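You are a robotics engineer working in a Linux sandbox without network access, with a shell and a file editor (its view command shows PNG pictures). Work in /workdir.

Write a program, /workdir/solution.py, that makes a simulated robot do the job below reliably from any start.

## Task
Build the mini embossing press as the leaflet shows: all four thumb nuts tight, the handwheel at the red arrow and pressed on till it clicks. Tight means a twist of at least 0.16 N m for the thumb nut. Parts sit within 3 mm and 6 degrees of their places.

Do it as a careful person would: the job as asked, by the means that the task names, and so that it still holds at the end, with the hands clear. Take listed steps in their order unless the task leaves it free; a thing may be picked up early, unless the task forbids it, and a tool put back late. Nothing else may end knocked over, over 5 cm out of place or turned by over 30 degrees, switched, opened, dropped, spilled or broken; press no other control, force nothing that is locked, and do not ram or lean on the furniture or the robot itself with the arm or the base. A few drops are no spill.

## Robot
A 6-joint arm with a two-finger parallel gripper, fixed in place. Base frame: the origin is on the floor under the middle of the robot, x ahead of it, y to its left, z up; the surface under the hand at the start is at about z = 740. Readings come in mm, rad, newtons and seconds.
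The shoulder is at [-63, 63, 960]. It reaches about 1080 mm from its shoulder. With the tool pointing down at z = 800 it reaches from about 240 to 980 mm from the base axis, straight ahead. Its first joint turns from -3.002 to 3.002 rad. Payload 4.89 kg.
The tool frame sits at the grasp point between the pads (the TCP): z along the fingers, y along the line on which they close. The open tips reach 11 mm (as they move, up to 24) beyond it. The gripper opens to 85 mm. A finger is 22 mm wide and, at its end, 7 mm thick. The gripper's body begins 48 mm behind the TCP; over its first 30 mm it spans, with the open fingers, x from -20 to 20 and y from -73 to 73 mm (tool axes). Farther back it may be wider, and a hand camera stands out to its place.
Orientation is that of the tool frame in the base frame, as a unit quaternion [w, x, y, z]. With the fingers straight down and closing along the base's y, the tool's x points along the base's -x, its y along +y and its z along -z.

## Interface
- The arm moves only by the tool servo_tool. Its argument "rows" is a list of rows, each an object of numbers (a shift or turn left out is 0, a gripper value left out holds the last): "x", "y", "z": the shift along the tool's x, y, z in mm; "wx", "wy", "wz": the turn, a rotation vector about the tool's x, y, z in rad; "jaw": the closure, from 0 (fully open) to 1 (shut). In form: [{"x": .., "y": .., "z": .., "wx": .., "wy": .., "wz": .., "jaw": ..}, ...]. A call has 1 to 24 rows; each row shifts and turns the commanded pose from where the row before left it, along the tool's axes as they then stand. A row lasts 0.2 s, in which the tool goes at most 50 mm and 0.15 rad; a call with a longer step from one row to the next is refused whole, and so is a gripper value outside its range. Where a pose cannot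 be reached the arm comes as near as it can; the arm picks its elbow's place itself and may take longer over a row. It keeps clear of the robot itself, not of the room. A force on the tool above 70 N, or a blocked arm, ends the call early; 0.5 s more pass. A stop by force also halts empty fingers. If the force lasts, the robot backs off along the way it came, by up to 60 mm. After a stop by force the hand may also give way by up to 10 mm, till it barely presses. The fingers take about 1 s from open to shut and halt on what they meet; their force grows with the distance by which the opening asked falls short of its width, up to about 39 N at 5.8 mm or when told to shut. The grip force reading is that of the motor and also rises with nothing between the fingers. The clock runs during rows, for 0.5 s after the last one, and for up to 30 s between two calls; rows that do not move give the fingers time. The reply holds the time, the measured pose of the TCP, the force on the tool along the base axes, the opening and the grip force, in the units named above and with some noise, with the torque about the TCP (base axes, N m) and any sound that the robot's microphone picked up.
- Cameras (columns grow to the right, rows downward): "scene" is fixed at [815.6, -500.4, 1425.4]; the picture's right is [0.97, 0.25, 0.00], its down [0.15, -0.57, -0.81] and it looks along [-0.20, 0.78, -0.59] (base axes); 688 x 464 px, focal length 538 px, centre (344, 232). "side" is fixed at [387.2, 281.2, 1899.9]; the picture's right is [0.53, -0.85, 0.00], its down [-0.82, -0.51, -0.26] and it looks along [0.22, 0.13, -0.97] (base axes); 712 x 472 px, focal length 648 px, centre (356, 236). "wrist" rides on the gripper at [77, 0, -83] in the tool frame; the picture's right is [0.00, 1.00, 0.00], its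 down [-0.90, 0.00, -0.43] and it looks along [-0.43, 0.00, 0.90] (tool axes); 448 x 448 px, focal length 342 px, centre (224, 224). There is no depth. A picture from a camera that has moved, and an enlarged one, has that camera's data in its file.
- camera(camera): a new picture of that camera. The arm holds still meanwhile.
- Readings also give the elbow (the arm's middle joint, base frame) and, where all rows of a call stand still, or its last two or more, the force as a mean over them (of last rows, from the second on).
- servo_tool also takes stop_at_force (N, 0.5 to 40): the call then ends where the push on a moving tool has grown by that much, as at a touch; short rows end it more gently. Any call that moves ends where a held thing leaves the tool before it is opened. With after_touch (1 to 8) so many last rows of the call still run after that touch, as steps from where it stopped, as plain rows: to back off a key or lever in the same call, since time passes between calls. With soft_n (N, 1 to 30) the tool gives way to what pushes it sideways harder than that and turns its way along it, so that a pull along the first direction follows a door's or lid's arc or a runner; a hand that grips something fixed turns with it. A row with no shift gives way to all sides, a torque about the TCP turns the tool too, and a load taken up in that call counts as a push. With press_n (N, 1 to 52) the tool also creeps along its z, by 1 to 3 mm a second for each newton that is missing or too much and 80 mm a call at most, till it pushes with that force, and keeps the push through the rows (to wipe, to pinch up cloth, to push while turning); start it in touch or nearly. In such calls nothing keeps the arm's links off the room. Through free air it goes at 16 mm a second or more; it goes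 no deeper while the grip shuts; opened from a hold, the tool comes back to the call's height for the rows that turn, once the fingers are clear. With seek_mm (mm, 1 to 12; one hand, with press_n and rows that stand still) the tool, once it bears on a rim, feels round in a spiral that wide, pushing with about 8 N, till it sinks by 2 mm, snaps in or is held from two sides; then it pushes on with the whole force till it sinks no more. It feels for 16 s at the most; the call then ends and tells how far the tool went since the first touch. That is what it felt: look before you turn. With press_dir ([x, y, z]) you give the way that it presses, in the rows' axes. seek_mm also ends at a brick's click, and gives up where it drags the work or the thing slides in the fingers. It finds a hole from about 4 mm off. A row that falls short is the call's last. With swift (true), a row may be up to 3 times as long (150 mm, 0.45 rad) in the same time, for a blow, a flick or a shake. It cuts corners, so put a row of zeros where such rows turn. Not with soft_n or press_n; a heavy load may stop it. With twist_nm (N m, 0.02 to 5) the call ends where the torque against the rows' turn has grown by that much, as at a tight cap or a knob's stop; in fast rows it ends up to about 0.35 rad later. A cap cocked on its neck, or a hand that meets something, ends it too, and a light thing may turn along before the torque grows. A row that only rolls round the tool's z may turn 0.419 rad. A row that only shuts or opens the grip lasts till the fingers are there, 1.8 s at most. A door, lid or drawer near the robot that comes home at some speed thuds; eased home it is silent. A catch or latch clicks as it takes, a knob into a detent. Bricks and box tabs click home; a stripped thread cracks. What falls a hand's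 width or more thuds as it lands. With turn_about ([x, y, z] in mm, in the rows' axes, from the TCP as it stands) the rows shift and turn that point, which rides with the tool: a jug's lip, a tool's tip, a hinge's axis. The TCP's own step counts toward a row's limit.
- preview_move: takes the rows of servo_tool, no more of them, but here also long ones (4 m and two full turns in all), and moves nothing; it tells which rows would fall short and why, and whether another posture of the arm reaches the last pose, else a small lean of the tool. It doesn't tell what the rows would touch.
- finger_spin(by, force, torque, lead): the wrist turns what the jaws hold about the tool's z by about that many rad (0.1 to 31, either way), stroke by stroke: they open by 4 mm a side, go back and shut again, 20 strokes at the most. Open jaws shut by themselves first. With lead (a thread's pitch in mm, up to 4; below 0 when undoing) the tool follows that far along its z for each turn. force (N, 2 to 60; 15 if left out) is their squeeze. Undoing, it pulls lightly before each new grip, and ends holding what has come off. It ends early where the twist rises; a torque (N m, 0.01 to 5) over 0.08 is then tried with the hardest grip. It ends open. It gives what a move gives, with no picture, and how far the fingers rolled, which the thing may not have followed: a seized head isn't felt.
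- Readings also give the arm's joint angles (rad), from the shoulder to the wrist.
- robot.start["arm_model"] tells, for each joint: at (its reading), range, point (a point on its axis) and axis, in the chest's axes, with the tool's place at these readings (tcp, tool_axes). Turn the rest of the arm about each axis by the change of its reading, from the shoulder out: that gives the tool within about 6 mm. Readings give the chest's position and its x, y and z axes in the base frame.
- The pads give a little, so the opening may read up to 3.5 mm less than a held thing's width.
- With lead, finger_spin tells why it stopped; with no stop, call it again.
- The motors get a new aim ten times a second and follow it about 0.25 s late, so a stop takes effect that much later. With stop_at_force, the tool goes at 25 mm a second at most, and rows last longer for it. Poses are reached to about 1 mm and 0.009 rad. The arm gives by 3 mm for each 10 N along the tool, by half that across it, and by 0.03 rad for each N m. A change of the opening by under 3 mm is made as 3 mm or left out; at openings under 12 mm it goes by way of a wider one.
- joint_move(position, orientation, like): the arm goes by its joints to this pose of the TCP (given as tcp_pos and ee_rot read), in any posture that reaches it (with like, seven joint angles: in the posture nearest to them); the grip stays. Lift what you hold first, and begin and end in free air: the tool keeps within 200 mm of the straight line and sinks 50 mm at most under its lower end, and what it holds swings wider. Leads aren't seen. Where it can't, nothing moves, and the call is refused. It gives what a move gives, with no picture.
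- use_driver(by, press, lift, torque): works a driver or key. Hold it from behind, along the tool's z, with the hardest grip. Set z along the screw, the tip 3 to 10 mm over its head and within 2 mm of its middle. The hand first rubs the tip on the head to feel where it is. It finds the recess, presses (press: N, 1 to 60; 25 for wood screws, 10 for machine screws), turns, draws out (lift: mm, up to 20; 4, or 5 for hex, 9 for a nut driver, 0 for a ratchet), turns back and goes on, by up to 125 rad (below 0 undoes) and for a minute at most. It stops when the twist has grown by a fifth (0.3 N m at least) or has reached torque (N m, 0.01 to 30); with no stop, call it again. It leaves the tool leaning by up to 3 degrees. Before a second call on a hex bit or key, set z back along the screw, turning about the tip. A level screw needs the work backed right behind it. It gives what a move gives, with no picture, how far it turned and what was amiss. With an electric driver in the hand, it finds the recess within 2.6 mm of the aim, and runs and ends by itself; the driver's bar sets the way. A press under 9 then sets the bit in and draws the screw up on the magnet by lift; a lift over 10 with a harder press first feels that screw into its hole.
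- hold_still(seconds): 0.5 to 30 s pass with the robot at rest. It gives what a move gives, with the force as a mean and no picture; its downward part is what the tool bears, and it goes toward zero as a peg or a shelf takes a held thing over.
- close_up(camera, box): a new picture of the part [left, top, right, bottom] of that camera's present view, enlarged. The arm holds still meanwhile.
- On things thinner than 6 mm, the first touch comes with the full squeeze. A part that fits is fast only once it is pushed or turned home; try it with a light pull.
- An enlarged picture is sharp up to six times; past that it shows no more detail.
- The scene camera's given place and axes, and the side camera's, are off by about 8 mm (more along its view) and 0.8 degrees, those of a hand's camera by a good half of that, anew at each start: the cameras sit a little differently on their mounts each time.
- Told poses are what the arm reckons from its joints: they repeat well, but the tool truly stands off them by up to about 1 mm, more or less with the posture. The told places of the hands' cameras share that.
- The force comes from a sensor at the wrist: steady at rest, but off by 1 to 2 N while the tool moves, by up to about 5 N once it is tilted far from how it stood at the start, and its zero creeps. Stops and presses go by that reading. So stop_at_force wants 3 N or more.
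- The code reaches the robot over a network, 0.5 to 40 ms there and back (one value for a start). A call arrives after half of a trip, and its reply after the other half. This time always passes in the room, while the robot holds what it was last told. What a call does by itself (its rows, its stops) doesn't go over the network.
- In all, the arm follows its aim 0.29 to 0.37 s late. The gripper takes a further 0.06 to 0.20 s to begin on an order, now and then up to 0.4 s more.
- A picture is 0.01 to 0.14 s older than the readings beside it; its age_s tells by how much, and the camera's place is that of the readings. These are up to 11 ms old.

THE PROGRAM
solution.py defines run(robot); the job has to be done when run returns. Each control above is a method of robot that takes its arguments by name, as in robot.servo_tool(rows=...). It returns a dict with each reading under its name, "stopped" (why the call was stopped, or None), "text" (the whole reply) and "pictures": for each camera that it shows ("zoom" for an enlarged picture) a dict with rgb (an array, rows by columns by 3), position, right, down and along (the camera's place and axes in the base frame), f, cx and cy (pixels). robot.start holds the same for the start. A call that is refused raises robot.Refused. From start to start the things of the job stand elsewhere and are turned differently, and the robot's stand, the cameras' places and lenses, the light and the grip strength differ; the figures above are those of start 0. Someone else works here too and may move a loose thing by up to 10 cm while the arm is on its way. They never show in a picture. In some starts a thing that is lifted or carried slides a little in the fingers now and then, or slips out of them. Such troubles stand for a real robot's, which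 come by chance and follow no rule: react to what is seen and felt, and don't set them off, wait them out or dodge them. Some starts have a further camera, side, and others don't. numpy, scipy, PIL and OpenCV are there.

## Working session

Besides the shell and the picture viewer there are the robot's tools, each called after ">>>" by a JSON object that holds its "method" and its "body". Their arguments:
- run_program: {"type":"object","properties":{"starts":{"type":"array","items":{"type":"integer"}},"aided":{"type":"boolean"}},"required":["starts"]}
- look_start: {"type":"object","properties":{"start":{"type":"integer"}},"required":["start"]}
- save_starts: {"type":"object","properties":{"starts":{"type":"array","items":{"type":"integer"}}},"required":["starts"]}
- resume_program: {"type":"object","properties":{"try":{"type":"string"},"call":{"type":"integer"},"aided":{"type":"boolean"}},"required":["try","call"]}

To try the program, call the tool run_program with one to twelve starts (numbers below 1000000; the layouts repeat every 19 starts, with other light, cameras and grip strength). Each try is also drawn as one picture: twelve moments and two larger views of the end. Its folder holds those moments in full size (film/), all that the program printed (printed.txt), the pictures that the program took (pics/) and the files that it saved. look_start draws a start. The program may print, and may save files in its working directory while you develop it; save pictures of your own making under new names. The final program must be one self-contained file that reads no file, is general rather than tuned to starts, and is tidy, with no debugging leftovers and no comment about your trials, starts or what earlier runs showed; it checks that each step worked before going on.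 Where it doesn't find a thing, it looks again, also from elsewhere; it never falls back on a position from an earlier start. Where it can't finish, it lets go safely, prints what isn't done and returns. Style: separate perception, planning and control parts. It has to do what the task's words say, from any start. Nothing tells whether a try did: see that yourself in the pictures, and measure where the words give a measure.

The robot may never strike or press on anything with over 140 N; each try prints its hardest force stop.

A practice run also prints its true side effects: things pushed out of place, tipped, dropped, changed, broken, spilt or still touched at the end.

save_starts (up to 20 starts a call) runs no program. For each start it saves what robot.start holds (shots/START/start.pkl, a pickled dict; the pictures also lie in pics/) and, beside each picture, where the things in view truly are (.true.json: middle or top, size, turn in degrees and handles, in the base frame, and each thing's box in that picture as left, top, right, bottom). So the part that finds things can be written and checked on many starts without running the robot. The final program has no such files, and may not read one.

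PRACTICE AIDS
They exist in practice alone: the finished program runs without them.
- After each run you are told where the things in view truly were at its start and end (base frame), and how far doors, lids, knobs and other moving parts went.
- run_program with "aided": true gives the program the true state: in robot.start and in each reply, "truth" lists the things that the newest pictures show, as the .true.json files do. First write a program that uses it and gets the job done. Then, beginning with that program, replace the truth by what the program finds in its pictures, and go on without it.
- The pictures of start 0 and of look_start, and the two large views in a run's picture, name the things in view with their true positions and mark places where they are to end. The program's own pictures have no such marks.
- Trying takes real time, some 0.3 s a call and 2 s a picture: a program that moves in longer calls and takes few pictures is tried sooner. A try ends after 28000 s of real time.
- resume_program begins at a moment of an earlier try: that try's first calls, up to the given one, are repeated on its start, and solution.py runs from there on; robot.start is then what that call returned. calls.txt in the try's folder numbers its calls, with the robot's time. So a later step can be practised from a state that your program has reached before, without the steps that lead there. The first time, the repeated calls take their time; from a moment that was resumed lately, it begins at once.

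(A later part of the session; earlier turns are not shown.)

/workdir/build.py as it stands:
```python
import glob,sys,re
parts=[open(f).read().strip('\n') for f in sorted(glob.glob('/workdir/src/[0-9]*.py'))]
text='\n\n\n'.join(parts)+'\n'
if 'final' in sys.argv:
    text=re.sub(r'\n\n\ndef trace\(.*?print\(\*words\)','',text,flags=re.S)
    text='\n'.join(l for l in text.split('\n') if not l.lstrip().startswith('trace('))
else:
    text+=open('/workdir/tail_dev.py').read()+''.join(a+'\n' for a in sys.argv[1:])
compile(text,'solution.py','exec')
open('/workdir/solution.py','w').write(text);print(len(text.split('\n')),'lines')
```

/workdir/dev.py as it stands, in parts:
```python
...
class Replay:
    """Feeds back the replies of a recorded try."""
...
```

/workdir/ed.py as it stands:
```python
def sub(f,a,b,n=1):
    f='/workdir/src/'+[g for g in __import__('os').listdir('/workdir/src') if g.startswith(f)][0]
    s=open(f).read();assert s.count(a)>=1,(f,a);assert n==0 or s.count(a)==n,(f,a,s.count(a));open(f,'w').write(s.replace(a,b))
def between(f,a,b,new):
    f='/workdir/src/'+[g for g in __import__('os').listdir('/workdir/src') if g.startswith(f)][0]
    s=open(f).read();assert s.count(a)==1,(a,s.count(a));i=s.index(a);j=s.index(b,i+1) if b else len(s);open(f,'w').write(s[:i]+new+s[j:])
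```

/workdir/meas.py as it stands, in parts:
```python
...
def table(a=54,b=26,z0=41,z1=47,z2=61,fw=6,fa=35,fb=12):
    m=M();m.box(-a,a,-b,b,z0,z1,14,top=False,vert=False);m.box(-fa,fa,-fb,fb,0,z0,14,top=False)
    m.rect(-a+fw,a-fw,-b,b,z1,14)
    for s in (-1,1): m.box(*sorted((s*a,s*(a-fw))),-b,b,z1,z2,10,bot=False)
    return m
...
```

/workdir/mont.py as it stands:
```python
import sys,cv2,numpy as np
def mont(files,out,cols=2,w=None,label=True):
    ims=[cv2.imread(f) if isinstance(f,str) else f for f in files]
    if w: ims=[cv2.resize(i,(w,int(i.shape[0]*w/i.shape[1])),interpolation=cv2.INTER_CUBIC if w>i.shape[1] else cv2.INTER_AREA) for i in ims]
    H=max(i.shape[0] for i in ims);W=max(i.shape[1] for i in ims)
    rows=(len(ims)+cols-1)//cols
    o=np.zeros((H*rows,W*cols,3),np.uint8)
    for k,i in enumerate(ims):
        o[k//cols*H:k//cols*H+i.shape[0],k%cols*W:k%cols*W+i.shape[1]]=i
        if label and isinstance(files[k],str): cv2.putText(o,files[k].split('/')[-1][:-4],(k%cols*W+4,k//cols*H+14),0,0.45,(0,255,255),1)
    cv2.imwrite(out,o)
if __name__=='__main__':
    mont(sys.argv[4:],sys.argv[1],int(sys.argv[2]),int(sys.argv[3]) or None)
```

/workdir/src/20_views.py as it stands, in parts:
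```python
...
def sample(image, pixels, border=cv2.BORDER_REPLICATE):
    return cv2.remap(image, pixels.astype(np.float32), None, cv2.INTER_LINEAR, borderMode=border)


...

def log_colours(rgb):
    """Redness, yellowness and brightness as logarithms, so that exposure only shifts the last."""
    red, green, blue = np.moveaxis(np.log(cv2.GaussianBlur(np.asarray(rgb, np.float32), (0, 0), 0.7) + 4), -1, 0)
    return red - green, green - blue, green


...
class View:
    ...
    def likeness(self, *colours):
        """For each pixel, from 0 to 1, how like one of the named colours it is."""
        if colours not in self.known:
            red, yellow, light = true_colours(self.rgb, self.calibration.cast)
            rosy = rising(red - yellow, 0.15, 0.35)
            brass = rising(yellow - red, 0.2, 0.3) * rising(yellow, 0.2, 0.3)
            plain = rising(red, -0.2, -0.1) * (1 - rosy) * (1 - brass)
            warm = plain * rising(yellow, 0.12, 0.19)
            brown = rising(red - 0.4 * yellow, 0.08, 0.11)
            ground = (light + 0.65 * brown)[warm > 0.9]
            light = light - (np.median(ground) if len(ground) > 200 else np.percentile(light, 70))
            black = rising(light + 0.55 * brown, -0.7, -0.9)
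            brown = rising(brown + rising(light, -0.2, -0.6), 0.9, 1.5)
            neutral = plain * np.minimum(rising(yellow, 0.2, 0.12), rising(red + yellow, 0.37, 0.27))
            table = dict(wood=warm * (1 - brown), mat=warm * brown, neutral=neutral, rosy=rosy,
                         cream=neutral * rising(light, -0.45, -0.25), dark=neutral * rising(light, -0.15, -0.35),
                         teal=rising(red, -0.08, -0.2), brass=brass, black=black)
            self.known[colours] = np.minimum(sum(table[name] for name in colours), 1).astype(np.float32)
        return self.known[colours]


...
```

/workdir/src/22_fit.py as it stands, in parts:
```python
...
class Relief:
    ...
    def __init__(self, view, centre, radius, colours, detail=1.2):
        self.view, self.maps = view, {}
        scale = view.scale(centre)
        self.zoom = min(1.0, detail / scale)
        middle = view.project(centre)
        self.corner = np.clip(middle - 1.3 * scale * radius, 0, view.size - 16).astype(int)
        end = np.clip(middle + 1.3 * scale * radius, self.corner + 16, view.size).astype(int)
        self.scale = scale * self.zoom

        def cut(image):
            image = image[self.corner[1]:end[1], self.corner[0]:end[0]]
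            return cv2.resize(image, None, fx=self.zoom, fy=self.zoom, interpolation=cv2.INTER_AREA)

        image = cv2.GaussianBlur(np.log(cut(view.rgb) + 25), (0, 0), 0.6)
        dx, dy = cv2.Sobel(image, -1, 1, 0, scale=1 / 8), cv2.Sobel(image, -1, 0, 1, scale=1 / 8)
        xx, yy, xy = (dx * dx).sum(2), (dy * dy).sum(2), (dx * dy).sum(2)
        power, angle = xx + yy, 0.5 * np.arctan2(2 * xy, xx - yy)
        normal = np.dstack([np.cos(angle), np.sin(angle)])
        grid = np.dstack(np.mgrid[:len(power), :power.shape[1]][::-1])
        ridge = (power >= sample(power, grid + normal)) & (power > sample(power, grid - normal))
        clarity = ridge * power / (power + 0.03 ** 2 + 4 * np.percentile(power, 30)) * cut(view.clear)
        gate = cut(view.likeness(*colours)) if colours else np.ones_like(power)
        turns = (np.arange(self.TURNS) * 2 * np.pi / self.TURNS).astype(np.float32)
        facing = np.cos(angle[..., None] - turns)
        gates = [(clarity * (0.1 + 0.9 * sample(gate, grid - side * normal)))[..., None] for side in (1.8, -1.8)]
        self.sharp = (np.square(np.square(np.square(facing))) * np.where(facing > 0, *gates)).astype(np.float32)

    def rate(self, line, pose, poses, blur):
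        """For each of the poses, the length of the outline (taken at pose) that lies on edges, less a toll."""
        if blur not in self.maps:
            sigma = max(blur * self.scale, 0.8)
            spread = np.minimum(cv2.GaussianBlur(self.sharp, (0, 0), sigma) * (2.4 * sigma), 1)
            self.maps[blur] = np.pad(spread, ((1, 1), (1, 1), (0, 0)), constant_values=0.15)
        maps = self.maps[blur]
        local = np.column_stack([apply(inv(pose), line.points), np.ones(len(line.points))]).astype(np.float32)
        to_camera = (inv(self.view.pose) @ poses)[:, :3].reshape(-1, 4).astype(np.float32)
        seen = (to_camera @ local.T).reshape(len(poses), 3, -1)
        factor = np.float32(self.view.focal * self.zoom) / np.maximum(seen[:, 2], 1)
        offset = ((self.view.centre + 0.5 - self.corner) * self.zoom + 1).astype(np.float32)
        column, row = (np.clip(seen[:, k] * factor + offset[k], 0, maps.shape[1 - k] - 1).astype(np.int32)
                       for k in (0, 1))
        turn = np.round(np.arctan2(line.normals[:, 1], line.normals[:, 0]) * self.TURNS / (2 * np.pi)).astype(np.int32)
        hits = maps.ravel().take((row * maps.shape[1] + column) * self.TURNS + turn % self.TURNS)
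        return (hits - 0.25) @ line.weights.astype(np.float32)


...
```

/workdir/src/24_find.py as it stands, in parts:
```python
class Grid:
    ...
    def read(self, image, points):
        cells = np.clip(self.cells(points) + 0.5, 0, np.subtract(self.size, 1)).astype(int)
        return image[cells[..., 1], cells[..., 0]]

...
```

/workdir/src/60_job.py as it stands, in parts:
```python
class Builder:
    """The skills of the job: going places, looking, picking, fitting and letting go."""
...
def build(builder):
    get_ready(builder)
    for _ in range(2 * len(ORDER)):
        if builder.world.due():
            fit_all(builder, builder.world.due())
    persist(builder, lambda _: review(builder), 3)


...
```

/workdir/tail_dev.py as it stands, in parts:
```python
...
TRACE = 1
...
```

```bash
cd /workdir; ls runs/036_start14{1,3,5,6} 2>&1 | head -30; for s in 141 143 145 146; do tail -n 3 runs/036_start$s/trace.txt 2>/dev/null | cut -c1-200; done; free -m; df -h /workdir | tail -1; grep -n "feed table\|Setback\|slide\|sits\|astray" runs/036_start144/trace.txt | cut -c1-190 | sed -n 7,60p
```

```text
runs/036_start141:
pics
printed.txt
solution.py
trace.txt

runs/036_start143:
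pics
printed.txt
solution.py
trace.txt

runs/036_start145:
pics
printed.txt
solution.py
trace.txt

runs/036_start146:
pics
printed.txt
solution.py
trace.txt
[48] calibrated 12 [-2.39  0.51  0.35  0.2  -0.02 -0.13] [662.6 443.2 739.2] -15.5
[46] calibrated 12 [ 2.06 -0.11 -1.86  0.35  0.33 -0.09] [632.  412.1 739.2] -129.9
[48] calibrated 12 [-3.17  2.17 -0.25  0.08  0.28  0.01] [606.6 499.5 738.6] 70.8
[46] calibrated 11 [-7.93 -2.99  2.59 -0.75  0.04  0.08] [746.1 487.8 739.3] 163.0
               total        used        free      shared  buff/cache   available
Mem:            3984         372        3444          13         415        3612
Swap:              0           0           0
/dev/vda        252G   14G   68G  17% /
47:[162] feed table [890. 339. 778.] [0.   0.01 1.  ] tilt 0 w 51.9 70 cost 1.8 fit [  0. -45.  16.]
60:[182]   slide short 1.4 force [-0.3 -0.4 -0.2] off [ 0.7 -0.   7.4 -0.1  0.4 -0.1]
61:[186]   sits [ 0.1  0.3  0.   0.3 -0.  -0. ] 0.85 base [-0.  -0.1 -0.   0. ]
63:[191] feed table [1011.  246.  777.] [0. 0. 1.] tilt 15 w 6 24 cost 7.4 fit [ 0. 45. 16.]
73:[210]   slide short 4.3 force [ 1.  -0.7  6.2] off [ 0.4 -0.4 10.3  0.8  0.3  0. ]
74:[211]   slide short -0.9 force [ 1.5 -1.4  6.7] off [0.  0.  5.1 0.  0.  0. ]
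76:[215]   sits [-0.  -1.9 -0.9  3.   3.5 -9.9] 0.21 base [-0.1  0.1 -0.2  0. ]
78:[223]   sits [ 0.3 -0.5 -0.4 -0.  -1.2  0.2] 0.05 base [ 0.  -0.   0.1 -0.1]
79:Setback: the feed table does not sit as it should.
80:[258]   astray feed table [(array([797., 396., 773.]), array([-0.  ,  0.96, -0.29]), np.False_)]
83:[262] feed table [797. 396. 773.] [-0.    0.95 -0.3 ] tilt 17 w 70 85 cost 15.8 put [646. 318. 751.]
91:[285] feed table [619. 303. 760.] [0.   0.95 0.33] tilt 56 w 6 24 cost 12.0 fit [ 0. 45. 16.]
101:[304]   slide short 3.3 force [ 1.  -0.   4.3] off [ 0.3 -0.4  9.3  0.3  0.1 -0.1]
102:[305]   slide short -1.9 force [ 1.5 -1.6  6.3] off [0.  0.  4.1 0.  0.  0. ]
104:[309]   sits [ 0.3 -0.7  0.2  0.6  0.3  0.4] 0.07 base [0.1 0.1 0.2 0. ]
106:[317]   sits [-0.4  0.9 -0.6 -0.5  0.3  0.3] 0.07 base [-0.  -0.1  0.3  0. ]
107:Setback: the feed table does not sit as it should.
108:[352]   astray feed table [(array([796., 393., 776.]), array([ 0.08,  0.96, -0.25]), np.False_)]
111:[356] feed table [796. 394. 777.] [ 0.08  0.96 -0.29] tilt 17 w 70 85 cost 15.8 put [646. 318. 751.]
119:[379] feed table [619. 304. 760.] [0.   0.95 0.33] tilt 56 w 6 24 cost 12.0 fit [ 0. 45. 16.]
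128:[397]   slide short 2.3 force [ 1.5 -0.8  4.6] off [ 0.5 -0.1  8.3  0.2  0.  -0.1]
130:[401]   sits [ 1.2 -7.2 -1.1  6.2  2.  -3.6] 0.26 base [0.1 0.  0.1 0. ]
132:[409]   sits [ 0.9  0.3 -0.3  0.2 -1.1  0.1] 0.06 base [ 0.1 -0.2  0.2  0. ]
133:Setback: the feed table does not sit as it should.
134:[444]   astray feed table [(array([789., 403., 774.]), array([ 0.  ,  0.94, -0.34]), np.False_)]
137:[448] feed table [789. 403. 774.] [-0.    0.94 -0.34] tilt 20 w 70 85 cost 15.9 put [645. 318. 751.]
145:[471] feed table [619. 304. 761.] [0.   0.95 0.33] tilt 56 w 6 24 cost 12.0 fit [ 0. 45. 16.]
154:[489]   slide short -0.1 force [ 1.8 -0.   0. ] off [ 0.8 -0.6  5.9 -0.  -0.2 -0.2]
155:[493]   sits [-2.3 -0.4 -1.6 -1.1  2.4  0.4] 0.84 base [ 0.   0.   0.1 -0. ]
156:[493] == feed table done at 1135.2
167:[518]   slide short -0.3 force [ 1.1 -0.8  2.8] off [ 0.6 -0.  -0.3  0.1  0.2  0.1]
168:[522]   sits [-0.6  0.4 -0.5 -0.7  0.1  0.1] 0.83 base [-0.1  0.2  0.  -0. ]
181:[550]   slide short 58.3 force [ 2.2 -0.1 -0.9] off [ 1.1 -0.6 58.3 -0.2  0.3 -0.4]
183:[552]   slide short -0.3 force [7.  4.3 5.2] off [-0.   0.  -0.3 -0.1  0.1 -0.3]
184:[556]   sits [ 0.4 -0.9  0.4 -0.5  0.4 -0. ] 0.82 base [-0.  -0.1 -0.1 -0.1]
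196:[581]   slide short 0.1 force [ 1.8 -0.1  0.3] off [-0.4  0.4  0.1 -0.4  0.1 -0.2]
197:[585]   sits [ 0.2 -0.3  0.4 -0.  -0.9 -0.2] 0.84 base [ 0.3 -0.   0.1 -0. ]
211:[609]   slide short 23.3 force [2.9 0.6 1.3] off [ 0.3  0.6 23.3 -0.  -0.   0.2]
213:[611]   slide short -1.1 force [ 1.6 -0.2  3.3] off [ 0.   0.1 -1.1  0.2  0.1  0.1]
214:[615]   sits [-0.6 -0.6 -1.  -0.2  0.8 -0.7] 0.88 base [-0.1 -0.  -0.  -0. ]
225:[639]   slide short -0.8 force [0.9 0.6 2.3] off [ 0.5  0.6 -0.8  0.1 -0.1  0.2]
226:[643]   sits [ 0.3 -0.1 -0.1  0.4 -1.1 -0. ] 0.77 base [0.1 0.3 0.  0. ]
239:[667]   slide short 0.2 force [1.3 0.2 1.4] off [-0.2 -0.   0.2 -0.2 -0.3 -0.2]
240:[671]   sits [-0.3  0.2 -0.1 -0.  -0.  -0.2] 0.85 base [-0.3  0.4 -0.1 -0. ]
253:[693]   slide short -0.3 force [ 3.6  1.2 -0.2] off [ 0.4  0.5  6.7 -0.   0.2  0.1]
258:[704]   sits [-0.7  0.  -1.4  0.2  0.1 -0. ] 0.81 base [0.  0.1 0.  0.2]
271:[726]   slide short 0.1 force [ 1.1 -0.7 -1.1] off [1.  0.5 7.1 0.  0.5 0.1]
276:[737]   sits [-0.1  0.   0.3  0.3  0.5 -0. ] 0.72 base [-0.2 -0.1 -0.  -0.1]
296:[781]   slide short -0.6 force [0.8 0.3 0.2] off [ 1.   0.2  6.4  0.2 -0.  -0. ]
301:[792]   sits [-0.7 -0.  -1.4 -0.   0.3 -0. ] 0.82 base [-0.1  0.2 -0.2  0.1]
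313:[814]   slide short 0.3 force [2.6 0.6 0.5] off [ 0.4  0.2  7.3  0.4 -0.2  0.1]
318:[825]   sits [ 0.1  0.   0.7  0.4  0.1 -0. ] 0.72 base [-0.1 -0.  -0.  -0.2]
332:[848]   slide short 13.3 force [0.5 0.2 0.2] off [ -8.5 -10.3  -1.1  -0.1  -0.2  -0.1]
335:[850]   slide short -1.6 force [-2.1 -2.6 -0.1] off [ 1.   1.2  0.1 -0.   0.1  0. ]
```

```bash
cd /workdir && sed -n 1,131p src/24_find.py; sed -n 170,327p src/24_find.py
```

```text
class Grid:
    """Square cells over a level rectangle."""

    CELL = 2.0

    def __init__(self, low, high):
        self.low = np.asarray(low[:2], float)
        self.size = tuple(int(n) for n in (np.asarray(high[:2]) - self.low) / self.CELL + 1)

    def places(self):
        return (np.dstack(np.mgrid[:self.size[1], :self.size[0]][::-1]) * self.CELL + self.low).astype(np.float32)

    def cells(self, points):
        return (np.asarray(points)[..., :2] - self.low) / self.CELL

    def read(self, image, points):
        cells = np.clip(self.cells(points) + 0.5, 0, np.subtract(self.size, 1)).astype(int)
        return image[cells[..., 1], cells[..., 0]]

    def filled(self, points):
        """The mask of the convex hull of these points."""
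        hull = cv2.convexHull(np.round(self.cells(points)).astype(np.int32))
        return cv2.fillConvexPoly(np.zeros(self.size[::-1], np.uint8), hull, 1) > 0

    def flatten(self, view, image, height):
        """The picture as it would look from straight above if all in it lay at that height."""
        lens = np.array([[view.focal, 0, view.centre[0]], [0, view.focal, view.centre[1]], [0, 0, 1]])
        plane = np.array([[self.CELL, 0, self.low[0]], [0, self.CELL, self.low[1]], [0, 0, height], [0, 0, 1]])
        return cv2.warpPerspective(image, lens @ inv(view.pose)[:3] @ plane, self.size,
                                   flags=cv2.INTER_LINEAR | cv2.WARP_INVERSE_MAP)

    def cover(self, views, masks, colours, height):
        """The share of the views in which each cell has these colours, and the number that see it."""
        total = sum(self.flatten(v, np.dstack([v.likeness(*colours) * m, m]), height) for v, m in zip(views, masks))
        return total[..., 0] / np.maximum(total[..., 1], 0.5), total[..., 1]


def opened(mask, size):
    """The mask without whatever is narrower than this many cells."""
    disc = cv2.getStructuringElement(cv2.MORPH_ELLIPSE, (size, size))
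    return cv2.morphologyEx(mask.astype(np.uint8), cv2.MORPH_OPEN, disc) > 0


def depth_in(mask):
    """How far each cell lies inside the mask."""
    return cv2.distanceTransform(mask.astype(np.uint8), cv2.DIST_L2, 5) * Grid.CELL


def blobs(mask, least):
    """The connected parts of the mask that have at least this area, largest first."""
    _, labels, stats, _ = cv2.connectedComponentsWithStats(mask.astype(np.uint8), connectivity=4)
    areas = stats[1:, cv2.CC_STAT_AREA] * Grid.CELL ** 2
    return [labels == k + 1 for k in np.argsort(-areas) if areas[k] >= least]


def unhidden(view, things):
    """1 where neither the hand nor one of the things shows."""
    mask = view.clear
    for thing in things:
        mask = mask * (1 - view.silhouette(thing.shape, thing.pose, 1 + 2.5 * min(view.scale(thing.centre), 4)))
    return mask


def bodies_before(thing, views, things):
    """The bodies of those other things that may hide this one in a view."""
    def in_line(other):
        for view in views:
            here, there = thing.centre - view.eye, other.centre - view.eye
            if norm(unit(here) - unit(there)) < thing.shape.radius / norm(here) + other.shape.radius / norm(there):
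                return True
        return False

    others = (other for other in things if other is not thing and in_line(other))
    return [body for other in others for body in other.shape.solid.moved(other.pose)]


def share_seen(thing, view, blockers):
    """How much of the thing's surface that faces the camera is in the picture and unhidden."""
    points = apply(thing.pose, thing.shape.skin[::1 + len(thing.shape.skin) // 150])
    seen = view.inside(view.project(points))
    blockers = view.hand_bodies() + list(blockers)
    if blockers and seen.any():
        seen &= ~Solid(blockers).hides(points + 3 * unit(view.eye - points), view.eye)
    return seen.mean()


def best_views(thing, views, things, least=0.6, count=3):
    """Up to that many views from different places that show the thing well."""
    rated = []
    for view in views:
        if view.inside(view.project(thing.centre)):
            share = share_seen(thing, view, bodies_before(thing, [view], things))
            rated.append((share ** 3 * np.sqrt(view.scale(thing.centre)) * (share >= least), view))
    chosen = []
    for worth, view in sorted(rated, key=lambda pair: -pair[0]):
        if worth > 0 and len(chosen) < count and all(norm(view.eye - other.eye) > 30 for other in chosen):
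            chosen.append(view)
    return chosen


def colouring(thing, views, colours):
    """The area of the thing's silhouettes that has these colours, and the area that has not."""
    areas = np.zeros(2)
    for view in views:
        shown = view.likeness(*colours)[view.silhouette(thing.shape, thing.pose) * view.clear > 0]
        areas += np.array([shown.sum(), len(shown) - shown.sum()]) / view.scale(thing.centre) ** 2
    return areas


def turned_to_mark(thing, views):
    """The pose turned about its own axis so that the kind's coloured mark lies where the pictures show it."""
    point, colour, step = thing.kind.mark
    poses = [thing.pose @ frame(about(Z, angle)) for angle in range(0, 360, step)]
    points, shown = np.array([apply(pose, point) for pose in poses]), 0
    for view in views:
        blurred = cv2.GaussianBlur(view.likeness(colour) * view.clear, (0, 0), 2 * min(view.scale(thing.centre), 5))
        shown = shown + sample(blurred, view.project(points)[None], cv2.BORDER_CONSTANT)[0]
    return poses[np.argmax(shown)]


def lies_level(thing):
    return thing.kind is BASE or thing.kind.axis is X and abs(thing.pose[2, 0]) < 0.02


def doubt_of(thing, shift, turn):
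    """The doubt about a thing at rest. The base stands level at a known height, and so does a level roller."""
    turn = min(turn, 25 * turn / thing.shape.radius)
    return (shift, shift, 0.3, 0.05, 0.05, turn) if lies_level(thing) else (shift, shift, shift, turn, turn, turn)


        return None
    pose = max(ends, key=lambda pose: shaft(pose, 84, 100))
    return Thing(LONG, pose) if shaft(pose, 84, 100) > 0.4 else thing


def upright(up):
    """The turn that makes this direction in a thing point up."""
    return about(X, 180) if up[2] < -0.999 else Rotation.align_vectors([Z], [up])[0].as_matrix()


@functools.lru_cache(maxsize=None)
def stencils(kind):
    """For each way to rest and each half circle of headings: turns, and filters that answer to the footprint."""
    half, result = int(kind.shape.radius / Grid.CELL) + 7, []
    grid = Grid(np.full(2, -half * Grid.CELL), np.full(2, half * Grid.CELL))
    for rest in map(upright, kind.ups):
        same = kind.mark or any(np.allclose(rest @ alike, about(Z, 180) @ rest, atol=0.01) for alike in kind.alike)
        for first in (0,) if same else (0, 180):
            result.append([])
            for heading in np.arange(first, first + 180, min(15, 300 / kind.shape.radius)):
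                turn = about(Z, heading) @ rest
                bodies = ((corners - kind.shape.middle) @ turn.T for corners in kind.shape.corners)
                inside = np.any([grid.filled(corners) for corners in bodies], axis=0)
                ring = abs(depth_in(~inside) - 7) < 4
                result[-1].append((turn, (inside / inside.sum() - ring / ring.sum()).astype(np.float32)))
    return result


def guesses(kinds, grid, cover, blob, ground):
    """Parts of these kinds, resting at that height, that would give the blob, each after its rating; best first."""
    rows, columns = np.nonzero(blob)
    top, left = max(rows.min() - 40, 0), max(columns.min() - 40, 0)
    window = np.s_[top:rows.max() + 41, left:columns.max() + 41]
    cover, near, result = cover[window], depth_in(~blob[window]) < 12, []
    for kind in kinds:
        for family in stencils(kind):
            answers = [(cv2.filter2D(cover, -1, stencil, borderType=cv2.BORDER_CONSTANT) * near, turn)
                       for turn, stencil in family]
            answer, turn = max(answers, key=lambda pair: pair[0].max())
            row, column = np.unravel_index(answer.argmax(), answer.shape)
            height = ground - ((kind.shape.hull - kind.shape.middle) @ turn[2]).min()
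            middle = np.r_[grid.places[top + row, left + column], height]
            result.append((answer.max(), Thing(kind, frame(turn, middle - turn @ kind.shape.middle))))
    result.sort(key=lambda pair: -pair[0])
    return [(answer, thing) for answer, thing in result if answer > max(0.3, 0.65 * result[0][0])]


def roller_rivals(guess, ground):
    """A roller mirrors its surroundings, which blurs its height; so it is tried level on either ground, and aslant."""
    low, high = (shifted(guess.pose, (height - np.mean(ground)) * Z) for height in ground)
    poses = low, high, high @ frame(about(Y, 8)), high @ frame(about(Y, -8))
    rollers = (IDLE, AXES), (LONG, HALF_TURN[0]), (LONG, HALF_TURN[1])
    return [Thing(kind, pose @ frame(turn)) for pose in poses for kind, turn in rollers]


def trials(guess, views):
    """The doubts with which to fit a guess: as lying flat, and as leaning on something. None if its colour is amiss."""
    right, wrong = colouring(guess, views, guess.kind.colours)
    shift, turn = max(5, guess.shape.radius / 11), min(15, 450 / guess.shape.radius)
    if right < 0.7 * wrong:
        return []
    if lies_level(guess):
        return [(shift, shift, 5 if guess.kind is BASE else 0.3, 0.05, 0.05, turn)]
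    return [(shift, shift, 5, tilt, tilt, turn) for tilt in (1.0, 0.8 * turn)]


def worth_of(thing, fit, views, ground):
    """How well edges and colours bear out a fit, with the ground in that range of heights; 0 where they do not."""
    kind = thing.kind
    right, wrong = colouring(thing, views, kind.colours)
    lowest = apply(fit.pose, thing.shape.hull)[:, 2].min()
    afloat = abs(lowest - np.clip(lowest, ground[0], ground[1] + kind.stand))
    least, leeway = (0.42, 20) if kind is BASE else (0.4 if kind.shiny else 0.52, 10)
    trace("  guess", kind.name, np.round(thing.centre), np.round(fit.pose[2, :3], 2), round(fit.support, 2), round(fit.length), round(right), round(wrong), round(afloat), level=2)
    if fit.support < least or right < 1.2 * wrong or afloat > leeway:
        return 0.0
    if kind.tint and colouring(thing, views, kind.tint)[0] < 0.2 * right:
        return 0.0
    edges = fit.length * (fit.support - 0.38)
    return (edges + (right - 2 * wrong) / 25) / (1 + (afloat / 8) ** 2)


def recognise(candidates, views, things, ground, least_seen=0.75):
    """The worth of the rival guess that the views bear out best, and that guess as fitted; or 0 and None."""
    views, reliefs, best, most = best_views(candidates[0], views, things, least_seen), {}, None, 0
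    for guess in candidates if views else []:
        for doubt in trials(guess, views):
            fit = locate(guess, views, things, doubt, reliefs=reliefs)
            thing = Thing(guess.kind, fit.pose, guess.shape)
            worth = worth_of(thing, fit, views, ground)
            if worth > most:
                best, most = thing, worth
    return most, best


def marks_of(kinds, cover):
    """The blobs of the cover that are large enough for a part of these kinds."""
    least = 0.3 * min((family[0][1] > 0).sum() for kind in kinds for family in stencils(kind)) * Grid.CELL ** 2
    return blobs(opened(cover > 0.5, 4), least)


def shown_height(kinds):
    """How far above its ground such a part is widest in pictures from above."""
    middles = [kind.shape.middle[2] - kind.shape.hull[:, 2].min() for kind in kinds]
    return 16 if BASE in kinds else 1.2 * np.mean(middles)


def find(kinds, views, things, grid, area, ground, hints=(), like=None):
    """Yields the parts of these similar kinds that rest in that range of heights and are not among the things.

    Hints are parts as they were seen before; they compete with the new guesses.
    """
    kinds, area, things = [kind for kind in kinds if kind is not LONG], area.copy(), list(things)
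    floor = np.mean(ground) + kinds[0].stand
    for _ in range(12):
        masks = [unhidden(view, things) for view in views]
        cover = grid.cover(views, masks, kinds[0].hue, floor + shown_height(kinds))[0]
        for blob in marks_of(kinds, cover * area):
            candidates = [Thing(guess.kind, guess.pose, like and like.shape)
                          for _, guess in guesses(kinds, grid, cover, blob, floor)]
            if candidates and IDLE in kinds:
                candidates = roller_rivals(candidates[0], ground)
            candidates += [hint for hint in hints if candidates and norm(hint.centre - candidates[0].centre) < 30]
            thing = recognise(candidates, views, things, ground)[1] if candidates else None
            if thing and IDLE in kinds:
                thing = which_roller(Thing(IDLE, thing.pose), best_views(candidates[0], views, things, 0.75))
            if thing and grid.read(area, thing.centre):
                things.append(thing)
                yield thing
                break
            area &= ~blob
        else:
            return


def leanings(thing):
    """The thing as it is, and leaning to each side."""
    angle = min(28, 1200 / thing.shape.radius)
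    axes = thing.pose[:3, :3].T[np.argsort(abs(thing.pose[2, :3]))[:2]]
    turns = [AXES] + [about(axis, side * angle) for axis in axes for side in (1, -1)]
    if thing.kind.axis is X:
        turns = [about(unit(np.cross(Z, thing.pose[:3, 0])), slope) for slope in (2, -2, 9, -9, 18, -18)]
    return [Thing(thing.kind, frame(turn, thing.centre - turn @ thing.centre) @ thing.pose) for turn in turns]


def find_astray(kind, views, pieces, grid, area, level, hints):
    """Parts of the kind that may lie at any height and aslant, on or between the pieces; likeliest first."""
    colours, rated, found = kind.tint or kind.hue, [], []
    alike = [piece for piece in pieces if np.subtract(*colouring(piece, views, colours)) > 0]
    masks = [unhidden(view, alike) for view in views]
    for floor in level + np.arange(0, 130, 12):
        cover, count = grid.cover(views, masks, colours, floor + shown_height([kind]))
        cover *= np.minimum(count / min(len(views), 2), 1)
        for blob in marks_of([kind], cover * area)[:3]:
            rated += guesses([kind], grid, cover, blob, floor)
    for guess in list(hints) + [guess for _, guess in sorted(rated, key=lambda pair: -pair[0])[:10]]:
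        found.append(recognise(leanings(guess), views, pieces, (level, level + 150), 0.45))
    return [thing for _, thing in sorted(found, key=lambda pair: -pair[0]) if thing]
```

```bash
cd /workdir && cat > e5.py <<'EOF'
from ed import *
sub('20','''            self.known[colours] = np.minimum(sum(table[name] for name in colours), 1).astype(np.float32)
        return self.known[colours]
''','''            self.known[colours] = packed(sum(table[name] for name in colours))
        return unpacked(self.known[colours])
''')
sub('20','''def log_colours(rgb):''','''def packed(shares):
    """Shares, cut off at 1, in a byte each."""
    return (255 * np.minimum(shares, 1) + 0.5).astype(np.uint8)


def unpacked(shares):
    return shares * np.float32(1 / 255)


def log_colours(rgb):''')
sub('22','''            spread = np.minimum(cv2.GaussianBlur(self.sharp, (0, 0), sigma) * (2.4 * sigma), 1)
            self.maps[blur] = np.pad(spread, ((1, 1), (1, 1), (0, 0)), constant_values=0.15)
''','''            spread = cv2.GaussianBlur(self.sharp, (0, 0), sigma) * np.float32(2.4 * sigma)
            self.maps[blur] = np.pad(packed(spread), ((1, 1), (1, 1), (0, 0)), constant_values=packed(0.15))
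''')
sub('22','''        return (hits - 0.25) @''','''        return (unpacked(hits) - 0.25) @''')
sub('22','''        facing = np.cos(angle[..., None] - turns)
        gates = [(clarity * (0.1 + 0.9 * sample(gate, grid - side * normal)))[..., None] for side in (1.8, -1.8)]
        self.sharp = (np.square(np.square(np.square(facing))) * np.where(facing > 0, *gates)).astype(np.float32)
''','''        gates = [clarity * (0.1 + 0.9 * sample(gate, grid - side * normal)) for side in (1.8, -1.8)]
        self.sharp = np.empty((*power.shape, self.TURNS), np.float32)
        for k, facing in enumerate(np.cos(angle - turn) for turn in turns):
            self.sharp[..., k] = np.square(np.square(np.square(facing))) * np.where(facing > 0, *gates)
''')
EOF
python e5.py; python t75.py 036_start149 100 | cut -c1-150 | grep -v before; cat > t76.py <<'EOF'
import resource
exec(open('dev.py').read())
r=Replay(sys.argv[1]);r.log=r.log[:int(sys.argv[2])];r.upto=len(r.log);TRACE=1
b=Builder(r);r.owner=b;t=time.process_time()
try: build(b)
except (End,Setback) as e: print('over',e,resource.getrusage(resource.RUSAGE_SELF).ru_maxrss//1024,time.process_time()-t)
EOF
python t76.py 036_start149 130; head -40 runs/036_start149/trace.txt | cut -c1-120
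```

```text
imported (84, 84)
log (146, 115)
after colour_cast now 0 peak 9 (146, 118)
after colour_cast now 3 peak 13 (146, 118)
after __init__ now 35 peak 93 (205, 189)
after survey now 52 peak 53 (206, 207)
after colour_cast now 52 peak 103 (232, 207)
after __init__ now 90 peak 151 (264, 264)
after find_press now 70 peak 129 (267, 267)
after calibrate now 70 peak 136 (267, 267)
after __init__ now 93 peak 161 (284, 284)
after update now 98 peak 134 (284, 284)
       /workdir/src/20_views.py:70: size=25.3 MiB, count=22, average=1176 KiB
       /workdir/src/20_views.py:20: size=20.9 MiB, count=335, average=63.8 KiB
       /workdir/src/24_find.py:194: size=20.4 MiB, count=2182, average=9801 B
       /workdir/src/20_views.py:111: size=8625 KiB, count=22, average=392 KiB
       /workdir/src/26_world.py:33: size=8610 KiB, count=2, average=4305 KiB
       /workdir/src/24_find.py:12: size=8610 KiB, count=2, average=4305 KiB
       /workdir/src/24_find.py:47: size=4305 KiB, count=2, average=2153 KiB
after __init__ now 121 peak 185 (309, 309)
after update now 53 peak 93 (309, 309)
after plan now 44 peak 48 (309, 309)
after fit now 44 peak 81 (309, 309)
after update now 54 peak 95 (309, 309)
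after plan now 45 peak 46 (309, 309)
over end (309, 309)
calibrated 12 [ 1.88  3.95 -1.56 -0.05 -0.21 -0.26] [673.5 424.1 739.3] -125.0
found 16 missing []
foot bearing [527. 532. 764.] [-0.   -0.01  1.  ] tilt 0 w 17.75 36 cost 1.8 fit [66.  0. 33.]
  recheck [-0.4  0.5  0.7  0.6  0.3 -0.1] 0.81
  recheck [-0.4 -0.1  0.2  0.   0.1  0. ] 0.88
  width 18.2 of 17.75
  hold [-0.06  0.18  0.13  0.04 -0.23  0.04] 0.84
  hold [-0.25  0.    0.24  0.11 -0.3  -0.06] 0.9
  base 1740 [-0.92  0.    0.11  0.01 -0.03  0.01] 0.84
  hold [ 0.07 -0.02 -0.08  0.03  0.07  0.02] 0.9
  base 1484 [-0.37  0.09  0.16  0.02 -0.12 -0.01] 0.84
   stop: stopped in row 21: the force on the tool changed by as much as was asked; the commanded pose now lies on the row's line, as far along as the tool got [634.7 370.1 891.7] [-0.1  0.2  1. ] 18.2
  hold [-0.01  0.01  0.03 -0.07  0.05  0.02] 0.9
  slide short 92.3 force [-0.1  0.2  1. ] off [-0.3  0.3 92.3  0.3  0.1 -0.3]
  slide short 0.0 force [-1.  -0.1  4.3] off [ 0.2  0.1  0.   0.1  0.1 -0. ]
  sits [-0.5  0.4 -0.2  0.5  0.1  0.3] 0.8 base [-0.7 -0.2  0.2 -0.1]
foot bearing [435. 456. 764.] [0.01 0.   1.  ] tilt 1 w 17.75 36 cost 1.8 fit [-66.   0.  33.]
  recheck [-0.5 -0.1  0.2 -0.1  0.3 -0.1] 0.85
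  recheck [-0.7  0.   0.4  0.1  0.2 -0. ] 0.89
  width 18.2 of 17.75
  hold [ 0.03  0.14 -0.65  0.15  0.08  0.12] 0.85
  hold [-0.12  0.04  0.17 -0.05 -0.07 -0.01] 0.9
  base 1607 [ 0.19  0.36 -0.83  0.02 -0.07 -0.01] 0.81
  hold [ 0.02  0.    0.   -0.01  0.02 -0.01] 0.88
  base 1423 [-0.31  0.07 -0.35 -0.02 -0.04  0.01] 0.82
  slide short 0.7 force [0.  0.4 1.7] off [-0.7  0.3  0.7  0.2  0.   0.1]
  sits [-0.4 -0.6  0.1  0.2  0.4  0.3] 0.78 base [-0.3 -0.3  0.2 -0. ]
== foot bearing done at 202.6
long drive roller [685.  48. 762.] [0. 0. 1.] tilt 12 w 30 48 cost 1.1 fit [ 0.  0. 50.]
  recheck [-0.6  0.   0.2  0.   0.   0.1] 0.69
  recheck [-0.3  0.1  0.4 -0.   0.  -0. ] 0.77
  width 29.7 of 30
  hold [-0.65  0.17 -1.23 -0.    0.57 -0.01] 0.76
  hold [-0.25  0.02  0.61 -0.   -0.37 -0.02] 0.82
  base 1412 [ 0.5  -0.41  0.26 -0.01 -0.07 -0.02] 0.83
  hold [ 0.31  0.01 -0.55  0.    0.41  0.03] 0.78
  base 1470 [-0.39  0.06  0.07 -0.   -0.02  0.05] 0.77
over end 309 45.329348108
[46] calibrated 12 [ 1.88  3.95 -1.56 -0.05 -0.21 -0.27] [673.5 424.1 739.3] -125.0
[46] found 16 missing []
[46] SNAP
[50] foot bearing [527. 532. 764.] [-0.   -0.01  1.  ] tilt 0 w 17.75 36 cost 1.8 fit [66.  0. 33.]
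[53]   recheck [-0.4  0.5  0.7  0.6  0.3 -0.1] 0.81
[55]   recheck [-0.4 -0.1  0.2  0.   0.1  0. ] 0.88
[56]   width 18.2 of 17.75
[59]   hold [-0.06  0.18  0.13  0.05 -0.23  0.04] 0.84
[63]   hold [-0.25  0.    0.24  0.11 -0.3  -0.06] 0.9
[63]   base 1740 [-0.92  0.    0.1   0.01 -0.03  0.01] 0.84
[66]   hold [ 0.07 -0.02 -0.08  0.03  0.07  0.02] 0.9
[66]   base 1484 [-0.37  0.09  0.16  0.02 -0.12 -0.01] 0.84
[67]    stop: stopped in row 21: the force on the tool changed by as much as was asked; the commanded pose now lies on t
[68]   hold [-0.01  0.01  0.03 -0.07  0.05  0.02] 0.9
[68]   slide short 92.3 force [-0.1  0.2  1. ] off [-0.3  0.3 92.3  0.3  0.1 -0.3]
[70]   slide short 0.0 force [-1.  -0.1  4.3] off [ 0.2  0.1  0.   0.1  0.1 -0. ]
[74]   sits [-0.5  0.4 -0.2  0.5  0.1  0.3] 0.8 base [-0.7 -0.2  0.2 -0. ]
[74] SNAP
[79] foot bearing [435. 456. 764.] [0.01 0.   1.  ] tilt 1 w 17.75 36 cost 1.8 fit [-66.   0.  33.]
[82]   recheck [-0.5 -0.1  0.2 -0.1  0.3 -0.1] 0.85
[84]   recheck [-0.7  0.   0.4  0.1  0.2 -0. ] 0.89
[85]   width 18.2 of 17.75
[88]   hold [ 0.03  0.14 -0.65  0.16  0.08  0.12] 0.85
[92]   hold [-0.11  0.04  0.16 -0.06 -0.07 -0.01] 0.9
[92]   base 1607 [ 0.19  0.36 -0.83  0.02 -0.07 -0.01] 0.81
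[95]   hold [ 0.02  0.    0.   -0.01  0.02 -0.01] 0.88
[95]   base 1423 [-0.31  0.07 -0.35 -0.02 -0.04  0.01] 0.82
[98]   slide short 0.7 force [0.  0.4 1.7] off [-0.7  0.3  0.7  0.2  0.   0.1]
[102]   sits [-0.4 -0.6  0.1  0.2  0.4  0.3] 0.78 base [-0.3 -0.3  0.2 -0. ]
[102] == foot bearing done at 202.6
[102] SNAP
[108] long drive roller [685.  48. 762.] [ 0. -0.  1.] tilt 12 w 30 48 cost 1.1 fit [ 0.  0. 50.]
[111]   recheck [-0.5 -0.1  0.1 -0.   0.   0.1] 0.69
[113]   recheck [-0.3  0.1  0.4 -0.  -0.  -0. ] 0.78
[114]   width 29.7 of 30
[117]   hold [-0.66  0.17 -1.23  0.    0.56 -0.01] 0.76
[126]   hold [-0.24  0.02  0.61 -0.   -0.35 -0.02] 0.82
[126]   base 1412 [ 0.5  -0.41  0.26 -0.01 -0.07 -0.02] 0.83
[129]   hold [ 0.34  0.01 -0.57  0.    0.44  0.03] 0.79
[129]   base 1470 [-0.39  0.06  0.07 -0.   -0.02  0.05] 0.77
```

```bash
cd /workdir && python build.py final && python lint.py; python build.py && rm -rf runs/02[0-5]_*/pics runs/01*_*/pics
```

```text
2544 lines
lines 2544 >120: 0 >130: 0 max 120
[]
2720 lines
```

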